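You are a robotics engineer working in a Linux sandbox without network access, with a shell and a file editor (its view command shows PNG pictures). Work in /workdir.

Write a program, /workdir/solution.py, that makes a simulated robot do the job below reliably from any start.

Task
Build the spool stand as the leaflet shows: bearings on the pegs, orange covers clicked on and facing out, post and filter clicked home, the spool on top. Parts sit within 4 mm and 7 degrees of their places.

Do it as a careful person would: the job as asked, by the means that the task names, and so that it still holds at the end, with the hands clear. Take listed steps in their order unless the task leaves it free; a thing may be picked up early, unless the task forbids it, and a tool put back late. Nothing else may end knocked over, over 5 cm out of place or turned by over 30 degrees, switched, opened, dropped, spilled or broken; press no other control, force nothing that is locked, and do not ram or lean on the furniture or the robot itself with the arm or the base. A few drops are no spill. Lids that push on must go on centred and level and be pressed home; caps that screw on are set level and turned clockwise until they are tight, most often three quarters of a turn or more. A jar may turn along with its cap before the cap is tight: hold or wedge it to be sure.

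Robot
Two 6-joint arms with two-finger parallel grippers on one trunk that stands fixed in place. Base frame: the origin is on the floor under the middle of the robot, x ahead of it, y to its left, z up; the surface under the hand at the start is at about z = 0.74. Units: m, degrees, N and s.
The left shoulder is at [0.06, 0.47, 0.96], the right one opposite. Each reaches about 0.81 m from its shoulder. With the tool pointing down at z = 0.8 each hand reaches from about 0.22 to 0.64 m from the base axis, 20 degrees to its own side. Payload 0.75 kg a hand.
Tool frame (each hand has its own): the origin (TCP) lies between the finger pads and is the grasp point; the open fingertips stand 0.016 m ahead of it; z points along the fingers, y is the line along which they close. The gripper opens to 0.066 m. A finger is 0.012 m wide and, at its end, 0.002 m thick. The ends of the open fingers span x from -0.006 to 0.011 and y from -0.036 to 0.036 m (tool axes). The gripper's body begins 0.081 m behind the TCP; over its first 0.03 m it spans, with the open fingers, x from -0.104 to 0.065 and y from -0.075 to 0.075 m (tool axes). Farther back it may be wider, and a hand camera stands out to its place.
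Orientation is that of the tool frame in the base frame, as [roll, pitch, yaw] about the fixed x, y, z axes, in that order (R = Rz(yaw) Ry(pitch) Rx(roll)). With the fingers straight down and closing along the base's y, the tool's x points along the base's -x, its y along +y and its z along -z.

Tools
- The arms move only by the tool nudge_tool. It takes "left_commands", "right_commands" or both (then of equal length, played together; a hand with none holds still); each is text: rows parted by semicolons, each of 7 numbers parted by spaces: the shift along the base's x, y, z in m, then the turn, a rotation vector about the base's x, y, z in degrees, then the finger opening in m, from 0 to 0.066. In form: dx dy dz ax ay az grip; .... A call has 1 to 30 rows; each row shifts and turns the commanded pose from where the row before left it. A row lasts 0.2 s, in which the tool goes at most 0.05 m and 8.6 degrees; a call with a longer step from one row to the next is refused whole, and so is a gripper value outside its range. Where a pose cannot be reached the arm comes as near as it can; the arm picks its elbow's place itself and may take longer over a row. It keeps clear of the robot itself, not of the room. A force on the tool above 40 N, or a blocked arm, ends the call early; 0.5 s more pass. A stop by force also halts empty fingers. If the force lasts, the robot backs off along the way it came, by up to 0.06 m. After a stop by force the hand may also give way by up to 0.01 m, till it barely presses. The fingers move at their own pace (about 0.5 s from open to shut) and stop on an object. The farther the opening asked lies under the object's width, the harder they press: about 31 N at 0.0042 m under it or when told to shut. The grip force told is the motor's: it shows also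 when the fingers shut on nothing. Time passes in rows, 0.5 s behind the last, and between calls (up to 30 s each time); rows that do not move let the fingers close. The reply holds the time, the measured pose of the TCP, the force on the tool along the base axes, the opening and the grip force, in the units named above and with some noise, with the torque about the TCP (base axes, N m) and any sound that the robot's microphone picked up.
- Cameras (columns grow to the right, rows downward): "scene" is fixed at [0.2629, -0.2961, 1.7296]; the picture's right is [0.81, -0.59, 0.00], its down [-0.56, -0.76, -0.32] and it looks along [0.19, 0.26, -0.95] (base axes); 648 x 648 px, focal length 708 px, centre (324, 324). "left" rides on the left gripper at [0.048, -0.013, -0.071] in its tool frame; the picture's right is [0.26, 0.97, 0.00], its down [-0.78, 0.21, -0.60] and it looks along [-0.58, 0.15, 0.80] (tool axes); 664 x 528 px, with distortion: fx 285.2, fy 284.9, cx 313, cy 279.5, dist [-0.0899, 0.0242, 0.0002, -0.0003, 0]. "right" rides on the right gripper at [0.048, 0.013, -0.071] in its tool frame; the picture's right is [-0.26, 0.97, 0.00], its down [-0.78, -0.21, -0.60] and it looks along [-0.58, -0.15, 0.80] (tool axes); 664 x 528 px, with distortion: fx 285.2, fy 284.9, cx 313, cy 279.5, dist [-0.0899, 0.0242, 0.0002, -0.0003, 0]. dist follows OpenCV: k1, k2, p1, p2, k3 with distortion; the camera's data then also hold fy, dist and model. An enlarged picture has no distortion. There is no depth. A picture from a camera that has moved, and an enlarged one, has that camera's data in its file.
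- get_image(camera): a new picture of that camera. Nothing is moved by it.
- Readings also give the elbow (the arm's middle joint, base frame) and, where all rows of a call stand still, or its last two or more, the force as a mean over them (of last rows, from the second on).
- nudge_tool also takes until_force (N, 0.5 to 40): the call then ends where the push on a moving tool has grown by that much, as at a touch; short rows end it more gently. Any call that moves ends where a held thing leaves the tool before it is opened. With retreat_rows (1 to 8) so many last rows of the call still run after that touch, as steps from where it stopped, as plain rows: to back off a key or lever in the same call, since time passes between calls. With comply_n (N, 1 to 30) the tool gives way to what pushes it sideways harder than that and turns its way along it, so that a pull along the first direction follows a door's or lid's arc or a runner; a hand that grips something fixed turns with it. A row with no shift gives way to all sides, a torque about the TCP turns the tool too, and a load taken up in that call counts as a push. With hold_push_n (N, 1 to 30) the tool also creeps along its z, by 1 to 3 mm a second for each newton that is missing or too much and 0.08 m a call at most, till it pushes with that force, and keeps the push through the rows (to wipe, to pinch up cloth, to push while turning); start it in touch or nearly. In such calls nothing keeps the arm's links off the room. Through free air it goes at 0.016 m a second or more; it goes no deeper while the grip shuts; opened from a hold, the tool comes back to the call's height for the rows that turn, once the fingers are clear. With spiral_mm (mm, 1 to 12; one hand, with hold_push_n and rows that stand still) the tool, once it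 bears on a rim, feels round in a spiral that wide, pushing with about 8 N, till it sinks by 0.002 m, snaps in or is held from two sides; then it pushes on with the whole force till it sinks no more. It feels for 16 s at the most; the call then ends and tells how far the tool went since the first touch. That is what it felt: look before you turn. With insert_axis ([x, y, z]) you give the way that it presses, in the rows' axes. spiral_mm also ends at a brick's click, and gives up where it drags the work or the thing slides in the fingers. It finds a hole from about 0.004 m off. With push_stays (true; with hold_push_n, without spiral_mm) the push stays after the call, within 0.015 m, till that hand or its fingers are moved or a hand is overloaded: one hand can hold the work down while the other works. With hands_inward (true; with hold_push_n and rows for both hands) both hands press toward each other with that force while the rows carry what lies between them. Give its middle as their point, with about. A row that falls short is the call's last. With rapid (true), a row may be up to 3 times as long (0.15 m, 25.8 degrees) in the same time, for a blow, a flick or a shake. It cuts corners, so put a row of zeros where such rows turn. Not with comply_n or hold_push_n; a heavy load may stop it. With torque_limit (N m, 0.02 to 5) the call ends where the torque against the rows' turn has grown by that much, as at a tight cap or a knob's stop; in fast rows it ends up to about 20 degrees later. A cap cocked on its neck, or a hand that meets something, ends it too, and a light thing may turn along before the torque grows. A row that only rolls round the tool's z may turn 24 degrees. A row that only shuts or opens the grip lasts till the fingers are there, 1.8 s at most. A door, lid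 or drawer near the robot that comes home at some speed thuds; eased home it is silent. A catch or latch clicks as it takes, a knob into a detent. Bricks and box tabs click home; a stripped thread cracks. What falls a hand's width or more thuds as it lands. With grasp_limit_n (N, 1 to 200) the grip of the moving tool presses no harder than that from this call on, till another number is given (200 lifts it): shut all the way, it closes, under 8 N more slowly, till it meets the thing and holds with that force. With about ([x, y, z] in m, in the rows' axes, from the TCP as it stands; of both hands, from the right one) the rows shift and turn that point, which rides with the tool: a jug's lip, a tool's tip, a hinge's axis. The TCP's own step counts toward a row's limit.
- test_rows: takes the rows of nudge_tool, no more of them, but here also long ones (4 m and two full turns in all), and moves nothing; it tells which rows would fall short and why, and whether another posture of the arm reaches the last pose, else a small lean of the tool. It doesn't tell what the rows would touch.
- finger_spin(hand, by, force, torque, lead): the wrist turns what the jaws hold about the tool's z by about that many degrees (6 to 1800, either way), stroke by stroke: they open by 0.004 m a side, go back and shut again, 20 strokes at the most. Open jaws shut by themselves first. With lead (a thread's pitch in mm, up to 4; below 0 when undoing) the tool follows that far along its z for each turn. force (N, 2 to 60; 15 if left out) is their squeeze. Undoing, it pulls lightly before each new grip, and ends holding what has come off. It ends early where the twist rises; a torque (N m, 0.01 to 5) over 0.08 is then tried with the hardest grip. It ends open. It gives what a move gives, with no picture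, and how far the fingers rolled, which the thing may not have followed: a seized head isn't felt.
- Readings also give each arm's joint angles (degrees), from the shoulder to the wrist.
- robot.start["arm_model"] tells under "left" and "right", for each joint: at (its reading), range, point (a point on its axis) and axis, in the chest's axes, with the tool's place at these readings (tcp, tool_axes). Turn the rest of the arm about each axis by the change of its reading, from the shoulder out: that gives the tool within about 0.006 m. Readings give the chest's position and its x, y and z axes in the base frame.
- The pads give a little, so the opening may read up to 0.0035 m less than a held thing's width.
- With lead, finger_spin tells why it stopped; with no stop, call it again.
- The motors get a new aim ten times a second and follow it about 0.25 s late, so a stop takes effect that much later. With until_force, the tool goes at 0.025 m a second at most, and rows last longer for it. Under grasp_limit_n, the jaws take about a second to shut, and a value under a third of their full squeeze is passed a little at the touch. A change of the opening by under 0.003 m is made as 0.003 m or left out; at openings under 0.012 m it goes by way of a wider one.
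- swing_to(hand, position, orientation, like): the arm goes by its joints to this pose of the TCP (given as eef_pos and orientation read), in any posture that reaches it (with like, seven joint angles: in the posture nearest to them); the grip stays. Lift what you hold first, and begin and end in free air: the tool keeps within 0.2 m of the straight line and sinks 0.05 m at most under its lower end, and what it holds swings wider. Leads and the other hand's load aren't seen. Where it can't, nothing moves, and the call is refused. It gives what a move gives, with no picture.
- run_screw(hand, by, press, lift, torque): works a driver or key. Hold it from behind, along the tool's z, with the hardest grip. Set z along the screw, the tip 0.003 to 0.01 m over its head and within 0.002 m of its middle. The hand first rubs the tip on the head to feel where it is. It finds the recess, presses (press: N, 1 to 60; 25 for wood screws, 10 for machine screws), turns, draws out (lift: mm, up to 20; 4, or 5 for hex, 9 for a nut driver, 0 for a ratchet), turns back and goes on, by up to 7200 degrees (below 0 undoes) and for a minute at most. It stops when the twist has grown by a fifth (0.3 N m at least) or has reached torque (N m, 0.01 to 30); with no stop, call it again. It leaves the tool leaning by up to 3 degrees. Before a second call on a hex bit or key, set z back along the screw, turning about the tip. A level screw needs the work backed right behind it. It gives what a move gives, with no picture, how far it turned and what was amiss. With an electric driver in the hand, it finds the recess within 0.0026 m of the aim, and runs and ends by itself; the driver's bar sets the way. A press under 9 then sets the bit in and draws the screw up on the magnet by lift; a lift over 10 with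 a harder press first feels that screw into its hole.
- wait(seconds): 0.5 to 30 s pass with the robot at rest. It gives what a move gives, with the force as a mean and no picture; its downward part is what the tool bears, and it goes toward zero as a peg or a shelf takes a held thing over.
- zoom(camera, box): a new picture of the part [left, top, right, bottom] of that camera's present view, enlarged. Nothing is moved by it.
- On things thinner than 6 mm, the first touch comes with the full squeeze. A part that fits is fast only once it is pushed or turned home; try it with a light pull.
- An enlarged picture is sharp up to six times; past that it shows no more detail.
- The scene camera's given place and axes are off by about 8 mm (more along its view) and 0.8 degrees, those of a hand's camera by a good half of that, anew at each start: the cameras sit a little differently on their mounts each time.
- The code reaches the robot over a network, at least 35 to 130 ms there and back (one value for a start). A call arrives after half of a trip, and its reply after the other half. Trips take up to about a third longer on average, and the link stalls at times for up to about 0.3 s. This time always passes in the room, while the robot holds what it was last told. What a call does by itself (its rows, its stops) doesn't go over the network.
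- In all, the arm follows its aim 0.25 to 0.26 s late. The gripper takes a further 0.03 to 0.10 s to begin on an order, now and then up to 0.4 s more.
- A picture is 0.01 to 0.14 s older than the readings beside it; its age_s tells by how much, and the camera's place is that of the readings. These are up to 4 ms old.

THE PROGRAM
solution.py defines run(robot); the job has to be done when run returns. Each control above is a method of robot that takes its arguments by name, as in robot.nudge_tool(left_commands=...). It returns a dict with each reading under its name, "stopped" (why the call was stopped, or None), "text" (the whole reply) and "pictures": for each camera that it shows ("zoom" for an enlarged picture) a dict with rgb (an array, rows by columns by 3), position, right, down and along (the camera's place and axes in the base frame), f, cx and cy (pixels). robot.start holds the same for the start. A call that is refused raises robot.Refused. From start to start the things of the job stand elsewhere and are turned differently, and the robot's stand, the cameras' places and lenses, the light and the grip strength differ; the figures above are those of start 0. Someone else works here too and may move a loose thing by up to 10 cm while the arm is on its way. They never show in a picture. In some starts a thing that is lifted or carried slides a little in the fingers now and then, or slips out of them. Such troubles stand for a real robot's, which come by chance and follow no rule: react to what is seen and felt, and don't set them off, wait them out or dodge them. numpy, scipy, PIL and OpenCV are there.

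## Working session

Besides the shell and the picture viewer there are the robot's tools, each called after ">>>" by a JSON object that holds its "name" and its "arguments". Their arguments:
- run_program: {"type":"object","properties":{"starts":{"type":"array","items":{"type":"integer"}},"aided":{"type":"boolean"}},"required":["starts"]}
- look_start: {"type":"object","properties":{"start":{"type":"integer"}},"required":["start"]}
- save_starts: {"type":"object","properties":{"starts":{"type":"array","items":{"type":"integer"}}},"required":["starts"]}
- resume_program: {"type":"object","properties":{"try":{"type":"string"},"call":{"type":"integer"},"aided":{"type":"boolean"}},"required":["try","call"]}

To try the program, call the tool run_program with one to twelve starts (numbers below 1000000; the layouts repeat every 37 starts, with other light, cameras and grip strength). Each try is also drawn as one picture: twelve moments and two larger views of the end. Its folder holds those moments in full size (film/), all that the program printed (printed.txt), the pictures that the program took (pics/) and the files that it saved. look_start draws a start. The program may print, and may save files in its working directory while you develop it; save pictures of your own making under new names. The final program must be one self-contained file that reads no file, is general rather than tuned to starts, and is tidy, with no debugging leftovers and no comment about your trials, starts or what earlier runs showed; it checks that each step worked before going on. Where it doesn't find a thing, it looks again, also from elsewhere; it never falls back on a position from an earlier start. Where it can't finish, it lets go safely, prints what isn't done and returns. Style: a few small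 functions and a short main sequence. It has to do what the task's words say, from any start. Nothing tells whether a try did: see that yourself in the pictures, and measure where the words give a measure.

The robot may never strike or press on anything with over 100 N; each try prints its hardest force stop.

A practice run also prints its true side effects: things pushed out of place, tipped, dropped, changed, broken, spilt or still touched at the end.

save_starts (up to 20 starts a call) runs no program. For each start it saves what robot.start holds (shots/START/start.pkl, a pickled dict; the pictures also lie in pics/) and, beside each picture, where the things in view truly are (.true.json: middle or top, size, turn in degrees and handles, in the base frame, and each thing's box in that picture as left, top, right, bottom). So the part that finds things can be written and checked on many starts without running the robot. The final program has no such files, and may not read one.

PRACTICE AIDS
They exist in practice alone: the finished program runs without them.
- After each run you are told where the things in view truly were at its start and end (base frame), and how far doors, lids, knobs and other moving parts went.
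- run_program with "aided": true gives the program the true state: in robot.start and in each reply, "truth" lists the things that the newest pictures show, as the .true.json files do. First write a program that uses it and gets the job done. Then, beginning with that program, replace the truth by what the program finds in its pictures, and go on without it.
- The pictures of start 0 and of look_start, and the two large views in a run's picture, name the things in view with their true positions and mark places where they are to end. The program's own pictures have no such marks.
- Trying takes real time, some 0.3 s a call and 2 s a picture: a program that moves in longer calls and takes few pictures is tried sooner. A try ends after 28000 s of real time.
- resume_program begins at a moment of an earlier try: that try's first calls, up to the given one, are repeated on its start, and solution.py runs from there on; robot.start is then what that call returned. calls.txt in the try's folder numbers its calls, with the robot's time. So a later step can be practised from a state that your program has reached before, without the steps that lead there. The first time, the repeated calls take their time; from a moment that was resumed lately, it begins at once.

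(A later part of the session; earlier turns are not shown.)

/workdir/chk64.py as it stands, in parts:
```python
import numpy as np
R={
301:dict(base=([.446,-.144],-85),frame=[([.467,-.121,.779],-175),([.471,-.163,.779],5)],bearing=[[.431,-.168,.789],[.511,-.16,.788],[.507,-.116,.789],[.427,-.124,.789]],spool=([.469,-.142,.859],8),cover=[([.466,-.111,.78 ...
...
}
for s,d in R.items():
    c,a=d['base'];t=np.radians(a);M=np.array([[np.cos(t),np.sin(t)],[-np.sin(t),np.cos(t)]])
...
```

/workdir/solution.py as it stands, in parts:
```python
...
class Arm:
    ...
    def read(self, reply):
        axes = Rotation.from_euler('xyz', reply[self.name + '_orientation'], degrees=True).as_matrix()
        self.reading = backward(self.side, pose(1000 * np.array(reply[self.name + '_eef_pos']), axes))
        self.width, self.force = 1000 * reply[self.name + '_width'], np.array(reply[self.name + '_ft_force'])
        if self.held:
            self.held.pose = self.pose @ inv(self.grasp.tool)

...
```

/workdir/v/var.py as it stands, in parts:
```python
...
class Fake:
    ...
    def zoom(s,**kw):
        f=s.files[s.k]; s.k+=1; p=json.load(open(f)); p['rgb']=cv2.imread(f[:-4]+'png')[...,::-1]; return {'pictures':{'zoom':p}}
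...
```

View /workdir/v/b.png

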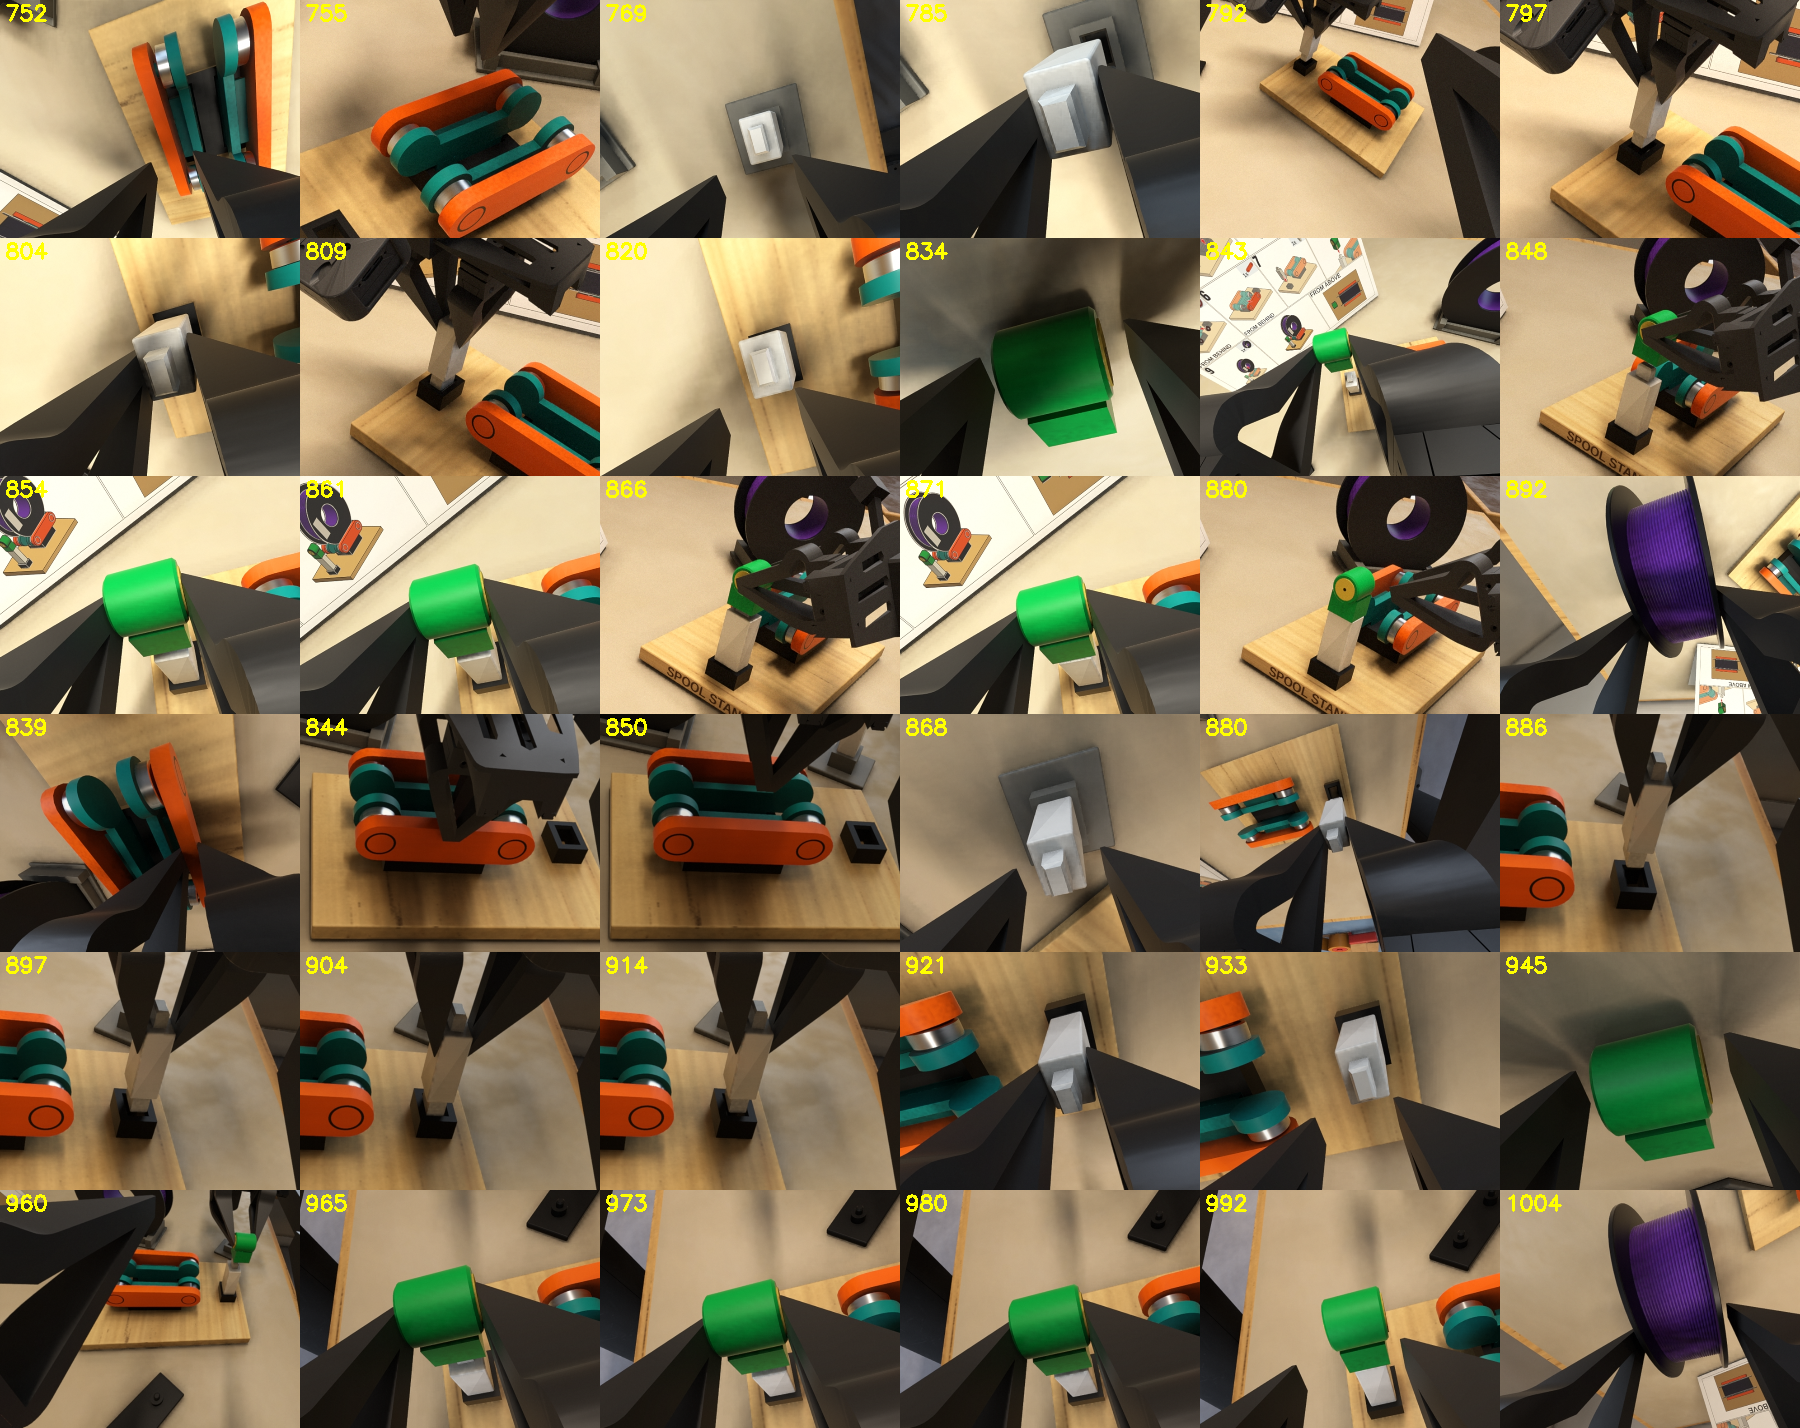

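>>> {"name": "run_program", "arguments": {"starts": [370,372,378,385,392,398]}}

```text
start 370: the program ran to its end; ended at 1582 s after 1066 calls; force stops 0; side effects: none; picture: runs/065_start370/film.png
truly, at the start (base frame, m): stand base middle [0.531, -0.173, 0.756], turned -180.0 degrees; roller frame middle [0.403, -0.016, 0.75], turned -68.0 degrees; ball bearing middle [0.494, 0.247, 0.755], turned -96.0 degrees; ball bearing middle [0.489, 0.196, 0.755], turned -96.0 degrees; roller frame middle [0.367, 0.158, 0.75], turned -85.0 degrees; ball bearing middle [0.484, 0.144, 0.755], turned -96.0 degrees; ball bearing middle [0.479, 0.092, 0.755], turned -96.0 degrees; small spool middle [0.506, -0.36, 0.817], turned 8.0 degrees; frame cover middle [0.36, 0.328, 0.744], turned -129.0 degrees; frame cover middle [0.581, 0.099, 0.744], turned -58.0 degrees; guide post middle [0.276, -0.291, 0.78], turned -121.0 degrees; dust filter middle [0.352, -0.311, 0.751], turned 4.0 degrees; post holder middle [0.276, -0.291, 0.749], turned -121.0 degrees; bearing rack middle [0.486, 0.17, 0.748], turned -96.0 degrees; spool chock middle [0.506, -0.36, 0.75], turned -82.0 degrees
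truly, at the end (base frame, m): stand base middle [0.537, -0.172, 0.756], turned 179.0 degrees; roller frame middle [0.558, -0.194, 0.779], turned 89.0 degrees; ball bearing middle [0.515, -0.153, 0.789], turned -89.0 degrees; ball bearing middle [0.514, -0.233, 0.789], turned -95.0 degrees; roller frame middle [0.516, -0.193, 0.779], turned -91.0 degrees; ball bearing middle [0.558, -0.234, 0.789], turned -92.0 degrees; ball bearing middle [0.56, -0.154, 0.789], turned -94.0 degrees; small spool middle [0.536, -0.194, 0.859], turned -89.0 degrees; frame cover middle [0.506, -0.193, 0.788], turned 89.0 degrees; frame cover middle [0.568, -0.194, 0.788], turned -91.0 degrees; guide post middle [0.538, -0.098, 0.79], turned -1.0 degrees; dust filter middle [0.538, -0.098, 0.831], turned -1.0 degrees; post holder middle [0.277, -0.291, 0.749], turned -121.0 degrees; red tape gun middle [0.414, 0.549, 0.769], turned 10.0 degrees; spool chock middle [0.506, -0.36, 0.75], turned -82.0 degrees; bearing rack middle [0.485, 0.17, 0.748], turned -96.0 degrees
truly, parts that move: brown carton right top flap turns from 90 (shut) to 0 (open) degrees: -0 at the start, -0 to -0 on the way, -0 at the end; brown carton right wall turns from 90 (shut) to 0 (open) degrees: 2 at the start, 2 to 2 on the way, 2 at the end; brown carton right bottom flap turns from 90 (shut) to 0 (open) degrees: -0 at the start, -0 to -0 on the way, -0 at the end
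Trying again: the cover is not where it was.
The spool stand is built.

start 372: the program ran to its end; ended at 1690 s after 1110 calls; force stops 0; side effects: none; picture: runs/065_start372/film.png
truly, at the start (base frame, m): stand base middle [0.514, -0.238, 0.756], turned 97.0 degrees; roller frame middle [0.574, -0.04, 0.75], turned 105.0 degrees; ball bearing middle [0.419, 0.12, 0.755], turned -86.0 degrees; ball bearing middle [0.423, 0.069, 0.755], turned -86.0 degrees; roller frame middle [0.461, 0.246, 0.75], turned -86.0 degrees; ball bearing middle [0.427, 0.017, 0.755], turned -86.0 degrees; ball bearing middle [0.431, -0.035, 0.755], turned -86.0 degrees; small spool middle [0.575, -0.397, 0.817], turned -18.0 degrees; frame cover middle [0.338, -0.242, 0.744], turned -30.0 degrees; frame cover middle [0.325, 0.073, 0.744], turned -92.0 degrees; guide post middle [0.34, -0.359, 0.78], turned -127.0 degrees; dust filter middle [0.394, -0.517, 0.751], turned 115.0 degrees; post holder middle [0.34, -0.359, 0.749], turned -127.0 degrees; bearing rack middle [0.425, 0.043, 0.748], turned -86.0 degrees; spool chock middle [0.575, -0.397, 0.75], turned -108.0 degrees
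truly, at the end (base frame, m): stand base middle [0.514, -0.24, 0.756], turned 96.0 degrees; roller frame middle [0.494, -0.263, 0.779], turned 6.0 degrees; ball bearing middle [0.529, -0.216, 0.789], turned 10.0 degrees; ball bearing middle [0.449, -0.225, 0.789], turned 10.0 degrees; roller frame middle [0.489, -0.222, 0.779], turned -174.0 degrees; ball bearing middle [0.534, -0.26, 0.789], turned -177.0 degrees; ball bearing middle [0.455, -0.269, 0.789], turned 2.0 degrees; small spool middle [0.492, -0.243, 0.859], turned 7.0 degrees; frame cover middle [0.495, -0.273, 0.788], turned 6.0 degrees; frame cover middle [0.488, -0.212, 0.788], turned 6.0 degrees; guide post middle [0.587, -0.232, 0.79], turned -83.0 degrees; dust filter middle [0.587, -0.232, 0.831], turned -83.0 degrees; post holder middle [0.34, -0.359, 0.749], turned -127.0 degrees; red tape gun middle [0.464, 0.449, 0.769], turned 10.0 degrees; brown carton right bottom flap middle [0.338, 0.655, 0.744], turned to -0.0 degrees (shut 90.0, open 0.0); brown carton back bottom flap middle [0.334, 0.685, 0.751], turned to 0.0 degrees (shut 90.0, open 0.0)
truly, parts that move: brown carton right bottom flap turns from 90 (shut) to 0 (open) degrees: -0 at the start, -0 to -0 on the way, -0 at the end; brown carton back bottom flap turns from 90 (shut) to 0 (open) degrees: 0 at the start, 0 to 0 on the way, 0 at the end; brown carton right wall turns from 90 (shut) to 0 (open) degrees: 2 at the start, 2 to 2 on the way, 2 at the end
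Trying again: the frame is not where it was.
The spool stand is built.

start 378: the program ran to its end; ended at 1756 s after 1159 calls; force stops 0; side effects: none; picture: runs/065_start378/film.png
truly, at the start (base frame, m): stand base middle [0.494, -0.167, 0.756], turned 33.0 degrees; roller frame middle [0.575, 0.083, 0.75], turned 80.0 degrees; ball bearing middle [0.508, 0.146, 0.755], turned -90.0 degrees; ball bearing middle [0.508, 0.094, 0.755], turned -90.0 degrees; roller frame middle [0.391, 0.022, 0.75], turned 157.0 degrees; ball bearing middle [0.508, 0.042, 0.755], turned -90.0 degrees; ball bearing middle [0.507, -0.01, 0.755], turned -90.0 degrees; small spool middle [0.368, -0.418, 0.817], turned 16.0 degrees; frame cover middle [0.437, 0.192, 0.744], turned -98.0 degrees; frame cover middle [0.297, 0.063, 0.744], turned 85.0 degrees; guide post middle [0.315, -0.278, 0.78], turned -87.0 degrees; dust filter middle [0.287, -0.168, 0.751], turned -148.0 degrees; post holder middle [0.315, -0.278, 0.749], turned -87.0 degrees; bearing rack middle [0.508, 0.068, 0.748], turned -90.0 degrees; spool chock middle [0.368, -0.418, 0.75], turned -74.0 degrees
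truly, at the end (base frame, m): stand base middle [0.497, -0.164, 0.756], turned 31.0 degrees; roller frame middle [0.467, -0.156, 0.779], turned -59.0 degrees; ball bearing middle [0.525, -0.168, 0.789], turned -53.0 degrees; ball bearing middle [0.484, -0.1, 0.789], turned -61.0 degrees; roller frame middle [0.503, -0.135, 0.779], turned 121.0 degrees; ball bearing middle [0.445, -0.122, 0.789], turned -64.0 degrees; small spool middle [0.486, -0.145, 0.859], turned 114.0 degrees; frame cover middle [0.459, -0.161, 0.788], turned 121.0 degrees; frame cover middle [0.512, -0.129, 0.788], turned 121.0 degrees; guide post middle [0.535, -0.227, 0.79], turned -149.0 degrees; dust filter middle [0.535, -0.227, 0.831], turned 32.0 degrees; spool chock middle [0.368, -0.418, 0.75], turned -74.0 degrees; post holder middle [0.315, -0.278, 0.749], turned -86.0 degrees; red tape gun middle [0.414, 0.499, 0.769], turned 10.0 degrees; brown carton right bottom flap middle [0.288, 0.705, 0.744], turned to -0.0 degrees (shut 90.0, open 0.0); brown carton right wall middle [0.37, 0.705, 0.744], turned to 2.0 degrees (shut 90.0, open 0.0)
truly, parts that move: brown carton right bottom flap turns from 90 (shut) to 0 (open) degrees: -0 at the start, -0 to -0 on the way, -0 at the end; brown carton right top flap turns from 90 (shut) to 0 (open) degrees: -0 at the start, -0 to -0 on the way, -0 at the end; brown carton right wall turns from 90 (shut) to 0 (open) degrees: 2 at the start, 2 to 2 on the way, 2 at the end
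Trying again: the left arm fell short: stopped in row 8 (left hand): the held thing left the tool; the commanded pose is now the measured one.
Trying again: the grip on the bearing missed.
Trying again: the grip on the bearing missed.
The spool stand is built.

start 385: the program ran to its end; ended at 1813 s after 1200 calls; force stops 0; side effects: none; picture: runs/065_start385/film.png
truly, at the start (base frame, m): stand base middle [0.527, -0.205, 0.756], turned 94.0 degrees; roller frame middle [0.414, -0.019, 0.75], turned -133.0 degrees; ball bearing middle [0.602, 0.13, 0.755], turned -120.0 degrees; ball bearing middle [0.576, 0.085, 0.755], turned -120.0 degrees; roller frame middle [0.376, 0.163, 0.75], turned 127.0 degrees; ball bearing middle [0.549, 0.04, 0.755], turned -120.0 degrees; ball bearing middle [0.523, -0.005, 0.755], turned -120.0 degrees; small spool middle [0.454, -0.432, 0.817], turned 25.0 degrees; frame cover middle [0.335, -0.157, 0.744], turned -142.0 degrees; frame cover middle [0.499, 0.264, 0.744], turned 55.0 degrees; guide post middle [0.296, -0.291, 0.78], turned -97.0 degrees; dust filter middle [0.363, -0.531, 0.751], turned -27.0 degrees; post holder middle [0.296, -0.291, 0.749], turned -97.0 degrees; spool chock middle [0.454, -0.432, 0.75], turned -65.0 degrees; bearing rack middle [0.563, 0.062, 0.748], turned -120.0 degrees
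truly, at the end (base frame, m): stand base middle [0.527, -0.208, 0.756], turned 94.0 degrees; roller frame middle [0.506, -0.23, 0.779], turned 4.0 degrees; ball bearing middle [0.543, -0.184, 0.789], turned 2.0 degrees; ball bearing middle [0.463, -0.19, 0.789], turned 7.0 degrees; roller frame middle [0.503, -0.189, 0.779], turned -176.0 degrees; ball bearing middle [0.466, -0.235, 0.789], turned -9.0 degrees; small spool middle [0.505, -0.21, 0.859], turned -161.0 degrees; frame cover middle [0.502, -0.179, 0.788], turned -176.0 degrees; frame cover middle [0.507, -0.24, 0.788], turned -176.0 degrees; guide post middle [0.6, -0.203, 0.79], turned -85.0 degrees; dust filter middle [0.6, -0.203, 0.831], turned -86.0 degrees; post holder middle [0.296, -0.291, 0.749], turned -97.0 degrees; spool chock middle [0.454, -0.432, 0.75], turned -65.0 degrees; red tape gun middle [0.464, 0.499, 0.769], turned 10.0 degrees; brown carton right bottom flap middle [0.338, 0.705, 0.744], turned to -0.0 degrees (shut 90.0, open 0.0); brown carton right wall middle [0.42, 0.705, 0.744], turned to 2.0 degrees (shut 90.0, open 0.0)
truly, parts that move: brown carton right bottom flap turns from 90 (shut) to 0 (open) degrees: -0 at the start, -0 to -0 on the way, -0 at the end; brown carton right wall turns from 90 (shut) to 0 (open) degrees: 2 at the start, 2 to 2 on the way, 2 at the end
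Trying again: the bearing has not stayed in its seat.
Trying again: the cover is not where it was.
The spool stand is built.

start 392: the program ran to its end; ended at 1389 s after 939 calls; force stops 0; side effects: none; picture: runs/065_start392/film.png
truly, at the start (base frame, m): stand base middle [0.481, -0.201, 0.756], turned 51.0 degrees; roller frame middle [0.277, 0.029, 0.75], turned 111.0 degrees; ball bearing middle [0.53, 0.158, 0.755], turned -96.0 degrees; ball bearing middle [0.525, 0.106, 0.755], turned -96.0 degrees; roller frame middle [0.411, 0.014, 0.75], turned -172.0 degrees; ball bearing middle [0.52, 0.054, 0.755], turned -96.0 degrees; ball bearing middle [0.515, 0.003, 0.755], turned -96.0 degrees; small spool middle [0.462, -0.388, 0.817], turned -20.0 degrees; frame cover middle [0.277, -0.224, 0.744], turned -52.0 degrees; frame cover middle [0.31, 0.208, 0.744], turned -137.0 degrees; guide post middle [0.288, -0.34, 0.78], turned -122.0 degrees; dust filter middle [0.314, -0.412, 0.751], turned 29.0 degrees; spool chock middle [0.462, -0.388, 0.75], turned -110.0 degrees; post holder middle [0.288, -0.34, 0.749], turned -122.0 degrees; bearing rack middle [0.522, 0.08, 0.748], turned -96.0 degrees; leaflet middle [0.777, -0.203, 0.873], turned -85.0 degrees
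truly, at the end (base frame, m): stand base middle [0.482, -0.199, 0.756], turned 51.0 degrees; roller frame middle [0.478, -0.169, 0.779], turned 141.0 degrees; ball bearing middle [0.51, -0.193, 0.789], turned -41.0 degrees; ball bearing middle [0.448, -0.142, 0.789], turned -41.0 degrees; roller frame middle [0.452, -0.201, 0.779], turned -39.0 degrees; ball bearing middle [0.42, -0.177, 0.788], turned 142.0 degrees; ball bearing middle [0.482, -0.228, 0.789], turned -44.0 degrees; small spool middle [0.465, -0.185, 0.859], turned -22.0 degrees; frame cover middle [0.445, -0.209, 0.788], turned 141.0 degrees; frame cover middle [0.484, -0.161, 0.788], turned -39.0 degrees; guide post middle [0.539, -0.245, 0.79], turned -130.0 degrees; dust filter middle [0.539, -0.245, 0.831], turned -129.0 degrees; post holder middle [0.289, -0.339, 0.749], turned -122.0 degrees; red tape gun middle [0.414, 0.449, 0.769], turned 10.0 degrees; spool chock middle [0.462, -0.388, 0.75], turned -110.0 degrees; brown carton right bottom flap middle [0.287, 0.655, 0.744], turned to -0.0 degrees (shut 90.0, open 0.0)
truly, parts that move: brown carton right bottom flap turns from 90 (shut) to 0 (open) degrees: -0 at the start, -0 to -0 on the way, -0 at the end; brown carton right wall turns from 90 (shut) to 0 (open) degrees: 2 at the start, 2 to 2 on the way, 2 at the end
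The spool stand is built.

start 398: the program ran to its end; ended at 1642 s after 1018 calls; force stops 0; side effects: none; picture: runs/065_start398/film.png
truly, at the start (base frame, m): stand base middle [0.445, -0.234, 0.756], turned -93.0 degrees; roller frame middle [0.417, -0.072, 0.75], turned -82.0 degrees; ball bearing middle [0.521, 0.038, 0.755], turned -83.0 degrees; ball bearing middle [0.527, -0.014, 0.755], turned -83.0 degrees; roller frame middle [0.438, 0.154, 0.75], turned -35.0 degrees; ball bearing middle [0.533, -0.065, 0.755], turned -83.0 degrees; ball bearing middle [0.54, -0.117, 0.755], turned -83.0 degrees; small spool middle [0.512, -0.503, 0.817], turned -17.0 degrees; frame cover middle [0.641, -0.061, 0.744], turned -92.0 degrees; frame cover middle [0.342, -0.039, 0.744], turned 76.0 degrees; guide post middle [0.387, -0.423, 0.78], turned -88.0 degrees; dust filter middle [0.603, -0.412, 0.751], turned -172.0 degrees; post holder middle [0.387, -0.423, 0.749], turned -88.0 degrees; spool chock middle [0.511, -0.503, 0.75], turned -107.0 degrees; bearing rack middle [0.53, -0.04, 0.748], turned -83.0 degrees; leaflet middle [0.81, -0.387, 0.873], turned -73.0 degrees
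truly, at the end (base frame, m): stand base middle [0.445, -0.235, 0.756], turned -93.0 degrees; roller frame middle [0.469, -0.215, 0.779], turned 177.0 degrees; ball bearing middle [0.509, -0.216, 0.789], turned -5.0 degrees; ball bearing middle [0.429, -0.212, 0.789], turned 10.0 degrees; roller frame middle [0.467, -0.257, 0.779], turned -3.0 degrees; ball bearing middle [0.507, -0.26, 0.789], turned 180.0 degrees; small spool middle [0.468, -0.237, 0.859], turned 1.0 degrees; frame cover middle [0.469, -0.205, 0.788], turned -3.0 degrees; frame cover middle [0.466, -0.267, 0.788], turned -3.0 degrees; guide post middle [0.372, -0.231, 0.79], turned -94.0 degrees; dust filter middle [0.372, -0.231, 0.831], turned -93.0 degrees; post holder middle [0.387, -0.423, 0.749], turned -88.0 degrees; red tape gun middle [0.464, 0.399, 0.769], turned 10.0 degrees; brown carton right bottom flap middle [0.338, 0.605, 0.744], turned to -0.0 degrees (shut 90.0, open 0.0); brown carton back bottom flap middle [0.334, 0.635, 0.751], turned to 0.0 degrees (shut 90.0, open 0.0); brown carton right wall middle [0.42, 0.605, 0.744], turned to 2.0 degrees (shut 90.0, open 0.0)
truly, parts that move: brown carton right bottom flap turns from 90 (shut) to 0 (open) degrees: -0 at the start, -0 to -0 on the way, -0 at the end; brown carton back bottom flap turns from 90 (shut) to 0 (open) degrees: 0 at the start, 0 to 0 on the way, 0 at the end; brown carton right wall turns from 90 (shut) to 0 (open) degrees: 2 at the start, 2 to 2 on the way, 2 at the end
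Trying again: the cover had to be dragged within reach first.
The spool stand is built.
```

```bash
cd /workdir && python3 - <<'E'
import re
s=open('chk64.py').read()
new='''R={
370:dict(base=([.537,-.172],179),frame=[([.558,-.194,.779],89),([.516,-.193,.779],-91)],bearing=[[.515,-.153,.789],[.514,-.233,.789],[.558,-.234,.789],[.56,-.154,.789]],spool=([.536,-.194,.859],-89),cover=[([.506,-.193,.788],89),([.568,-.194,.788],-91)],post=([.538,-.098,.79],-1),filt=([.538,-.098,.831],-1)),
372:dict(base=([.514,-.24],96),frame=[([.494,-.263,.779],6),([.489,-.222,.779],-174)],bearing=[[.529,-.216,.789],[.449,-.225,.789],[.534,-.26,.789],[.455,-.269,.789]],spool=([.492,-.243,.859],7),cover=[([.495,-.273,.788],6),([.488,-.212,.788],6)],post=([.587,-.232,.79],-83),filt=([.587,-.232,.831],-83)),
378:dict(base=([.497,-.164],31),frame=[([.467,-.156,.779],-59),([.503,-.135,.779],121)],bearing=[[.525,-.168,.789],[.484,-.1,.789],[.445,-.122,.789]],spool=([.486,-.145,.859],114),cover=[([.459,-.161,.788],121),([.512,-.129,.788],121)],post=([.535,-.227,.79],-149),filt=([.535,-.227,.831],32)),
385:dict(base=([.527,-.208],94),frame=[([.506,-.23,.779],4),([.503,-.189,.779],-176)],bearing=[[.543,-.184,.789],[.463,-.19,.789],[.466,-.235,.789]],spool=([.505,-.21,.859],-161),cover=[([.502,-.179,.788],-176),([.507,-.24,.788],-176)],post=([.6,-.203,.79],-85),filt=([.6,-.203,.831],-86)),
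392:dict(base=([.482,-.199],51),frame=[([.478,-.169,.779],141),([.452,-.201,.779],-39)],bearing=[[.51,-.193,.789],[.448,-.142,.789],[.42,-.177,.788],[.482,-.228,.789]],spool=([.465,-.185,.859],-22),cover=[([.445,-.209,.788],141),([.484,-.161,.788],-39)],post=([.539,-.245,.79],-130),filt=([.539,-.245,.831],-129)),
398:dict(base=([.445,-.235],-93),frame=[([.469,-.215,.779],177),([.467,-.257,.779],-3)],bearing=[[.509,-.216,.789],[.429,-.212,.789],[.507,-.26,.789]],spool=([.468,-.237,.859],1),cover=[([.469,-.205,.788],-3),([.466,-.267,.788],-3)],post=([.372,-.231,.79],-94),filt=([.372,-.231,.831],-93)),
}
'''
exec('import numpy as np\n'+new+s[s.index('for s,d in'):])
E
python3 - <<'E'
import cv2,glob,numpy as np
rows=[]
for s in (378,385,398):
    d=f'/workdir/runs/065_start{s}'; A=[l.split() for l in open(d+'/calls.txt')]; T=float(A[-1][1]); L=[l for l in A if l[-1]=='zoom']
    fs=sorted(glob.glob(d+'/pics/*zoom.png'),key=lambda f:int(f.split('/')[-1].split('_')[0]))
    sel=[]
    for l,f in zip(L,fs):
        if T-330<=float(l[1])<=T-30:
            im=cv2.imread(f); h=cv2.cvtColor(im,cv2.COLOR_BGR2HSV)
            if ((h[...,0]>78)&(h[...,0]<98)&(h[...,1]>120)).mean()>.02: sel.append((l[0],im))
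    sel=sel[-20:]; sel=[sel[i] for i in np.linspace(0,len(sel)-1,10).astype(int)]
    ims=[cv2.putText(cv2.resize(im,(360,286)),f'{s}:{c}',(5,20),0,.7,(0,255,255),2) for c,im in sel]
    rows+=[np.hstack(ims[:5]),np.hstack(ims[5:])]
cv2.imwrite('/workdir/v/b.png',np.vstack(rows))
ims=[]
for s in (378,385,392):
    fs=sorted(glob.glob(f'/workdir/runs/065_start{s}/pics/*zoom.png'),key=lambda f:int(f.split('/')[-1].split('_')[0]))[-2:]
    ims.append(np.vstack([cv2.putText(cv2.resize(cv2.imread(f),(600,473)),str(s),(5,20),0,.7,(0,255,255),2) for f in fs]))
cv2.imwrite('/workdir/v/c.png',np.hstack(ims))
E
md5sum solution.py
```

```text
370
   frame [(([-21.4, 21.6], 0.779), 0), (([20.6, 21.4], 0.779), 0)]
   cover [(([30.6, 21.5], 0.788), 0), (([-31.4, 21.5], 0.788), 0)]
   bearing [([22.3, -18.6], 0.789), ([21.9, 61.4], 0.789), ([-22.1, 61.6], 0.789), ([-22.7, -18.4], 0.789)]
   post ([0.3, -74.0], 0.79) 0
   filt ([0.3, -74.0], 0.831) 0
   spool ([0.6, 22.0], 0.859) 2
372
   frame [(([-20.8, 22.3], 0.779), 0), (([20.5, 23.0], 0.779), 0)]
   cover [(([-30.8, 22.3], 0.788), 0), (([30.6, 22.9], 0.788), 0)]
   bearing [([22.3, -17.4], 0.789), ([21.7, 63.1], 0.789), ([-22.0, -17.8], 0.789), ([-22.7, 61.7], 0.789)]
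   post ([0.3, -73.4], 0.79) 1
   filt ([0.3, -73.4], 0.831) 1
   spool ([-0.7, 22.2], 0.859) 1
378
   frame [(([-21.6, 22.3], 0.779), 0), (([20.1, 21.8], 0.779), 0)]
   cover [(([-31.0, 22.1], 0.788), 0), (([30.9, 22.3], 0.788), 0)]
   bearing [([21.9, -17.8], 0.789), ([21.8, 61.6], 0.789), ([-22.9, 62.8], 0.789)]
   post ([0.1, -73.6], 0.79) 0
   filt ([0.1, -73.6], 0.831) 1
   spool ([0.4, 22.0], 0.859) -7
385
   frame [(([-20.5, 22.5], 0.779), 0), (([20.6, 22.6], 0.779), 0)]
   cover [(([30.7, 22.9], 0.788), 0), (([-30.5, 22.2], 0.788), 0)]
   bearing [([22.8, -17.6], 0.789), ([22.4, 62.6], 0.789), ([-22.7, 62.7], 0.789)]
   post ([-0.1, -73.2], 0.79) 1
   filt ([-0.1, -73.2], 0.831) 0
   spool ([-0.5, 22.1], 0.859) 15
392
   frame [(([20.8, 22.0], 0.779), 0), (([-20.4, 22.1], 0.779), 0)]
   cover [(([-31.1, 22.5], 0.788), 0), (([30.8, 22.4], 0.788), 0)]
   bearing [([22.3, -18.0], 0.789), ([22.9, 62.3], 0.789), ([-21.9, 62.0], 0.788), ([-22.5, -18.3], 0.789)]
   post ([0.1, -73.2], 0.79) -1
   filt ([0.1, -73.2], 0.831) 0
   spool ([0.2, 22.0], 0.859) 17
398
   frame [(([-21.2, 22.9], 0.779), 0), (([20.8, 23.1], 0.779), 0)]
   cover [(([-31.2, 22.4], 0.788), 0), (([30.9, 22.6], 0.788), 0)]
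   bearing [([-22.3, 62.9], 0.789), ([-22.1, -17.2], 0.789), ([21.7, 63.2], 0.789)]
   post ([-0.2, -73.1], 0.79) -1
   filt ([-0.2, -73.1], 0.831) 0
   spool ([0.8, 23.1], 0.859) 4
e0910e5ab6cb3ff20f84392447989f40  solution.py
```

View /workdir/v/b.png

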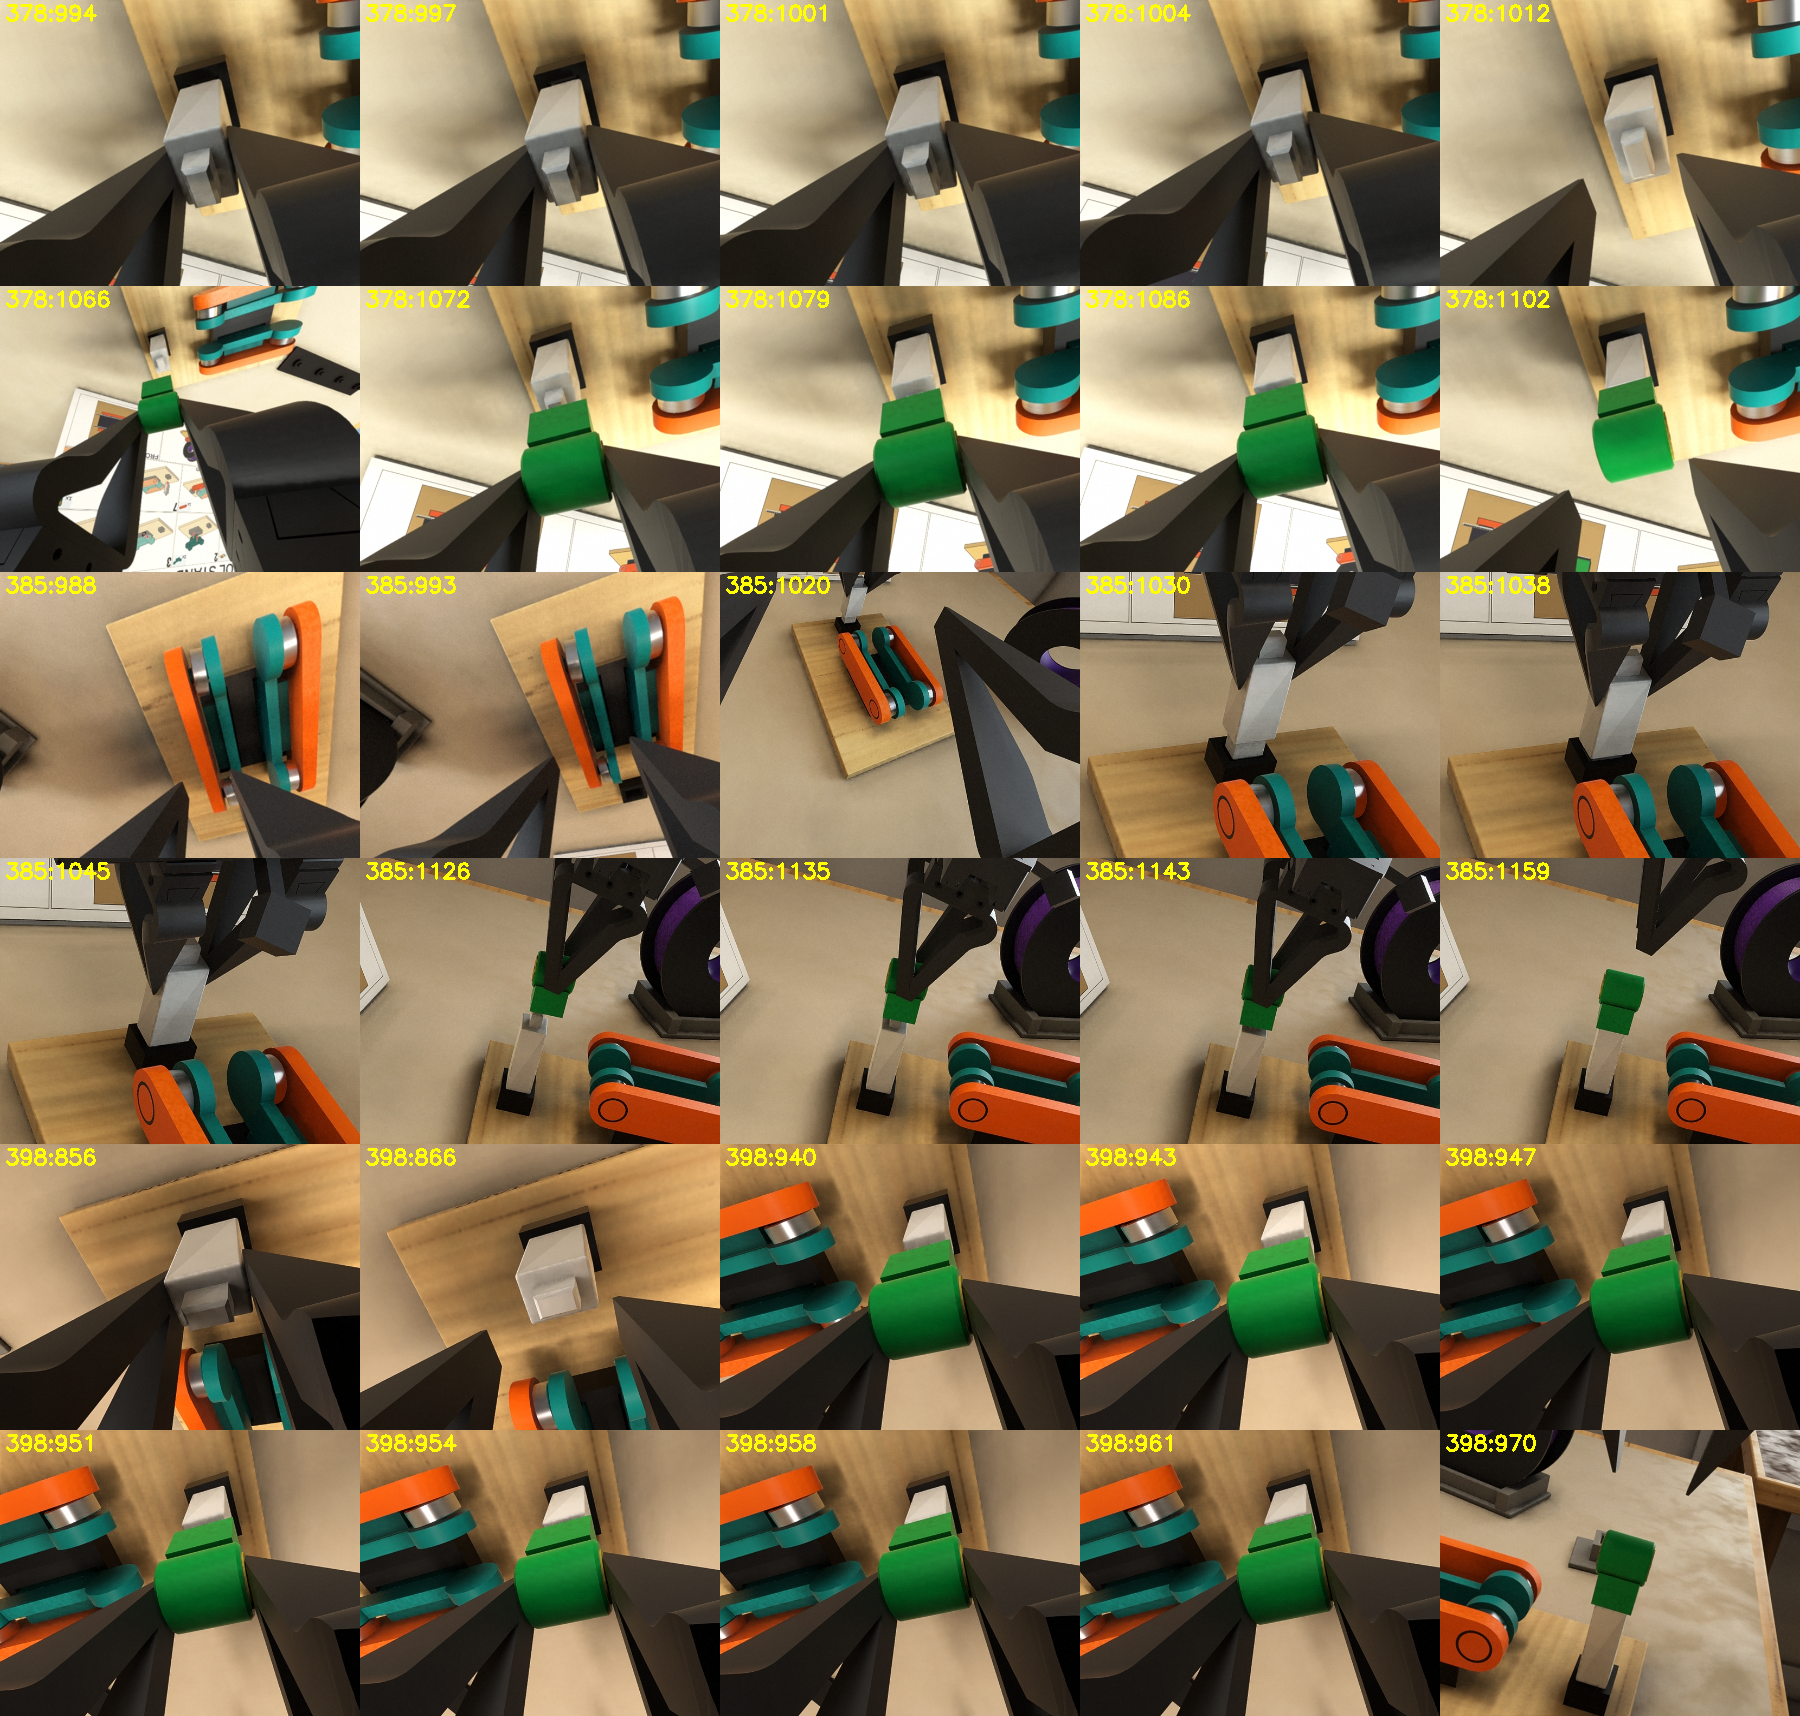

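View /workdir/v/c.png

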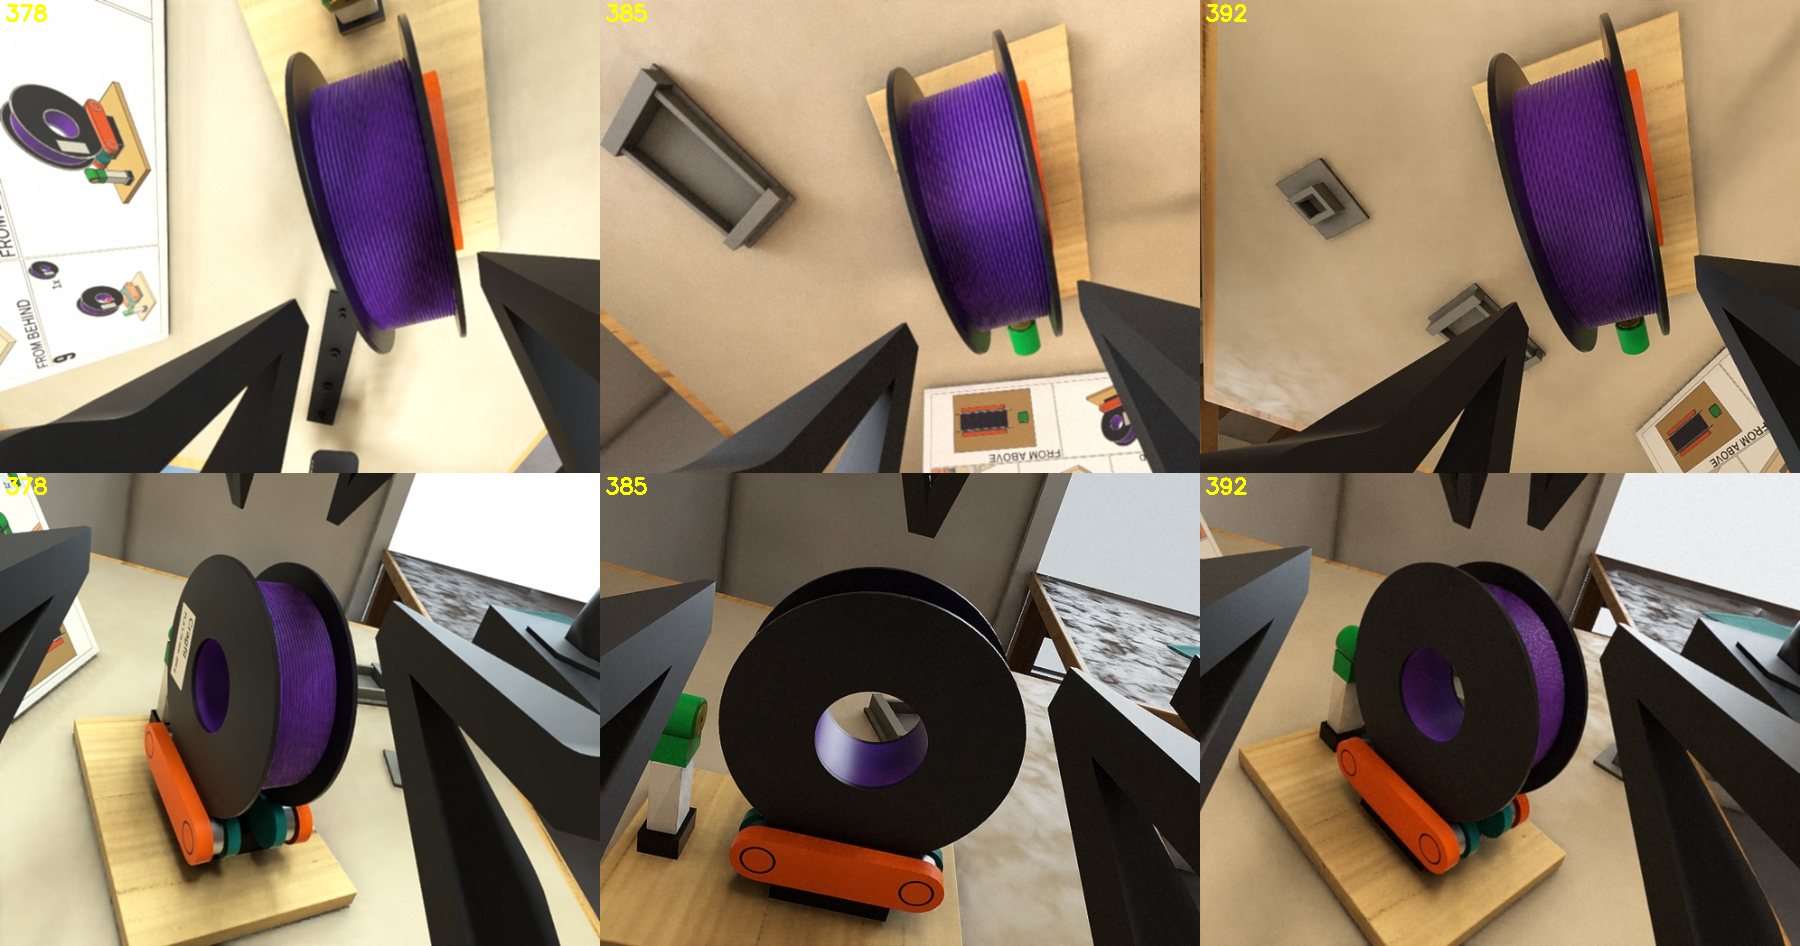

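View /workdir/runs/065_start378/film.png

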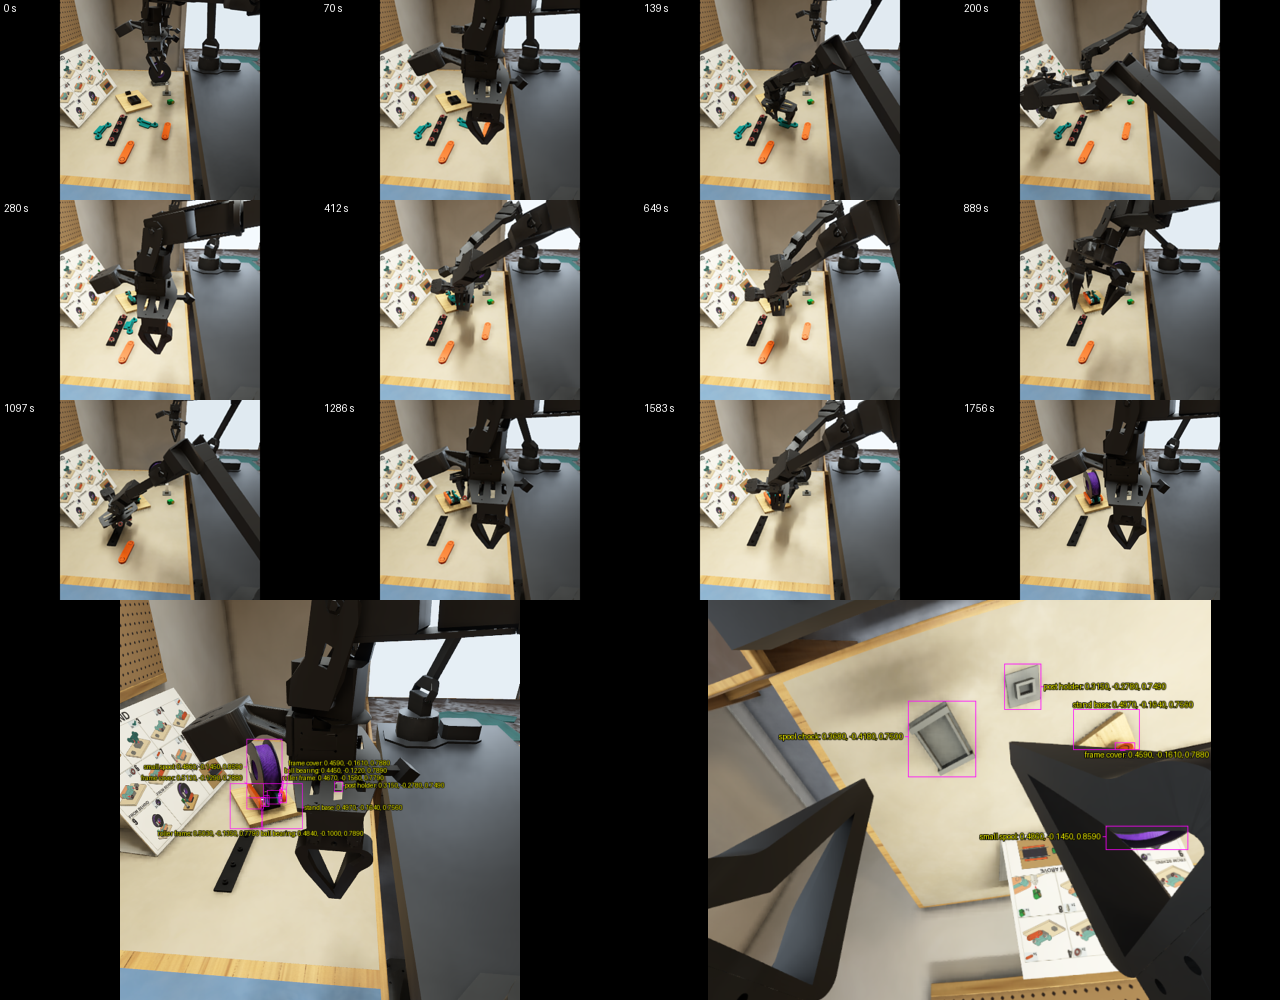

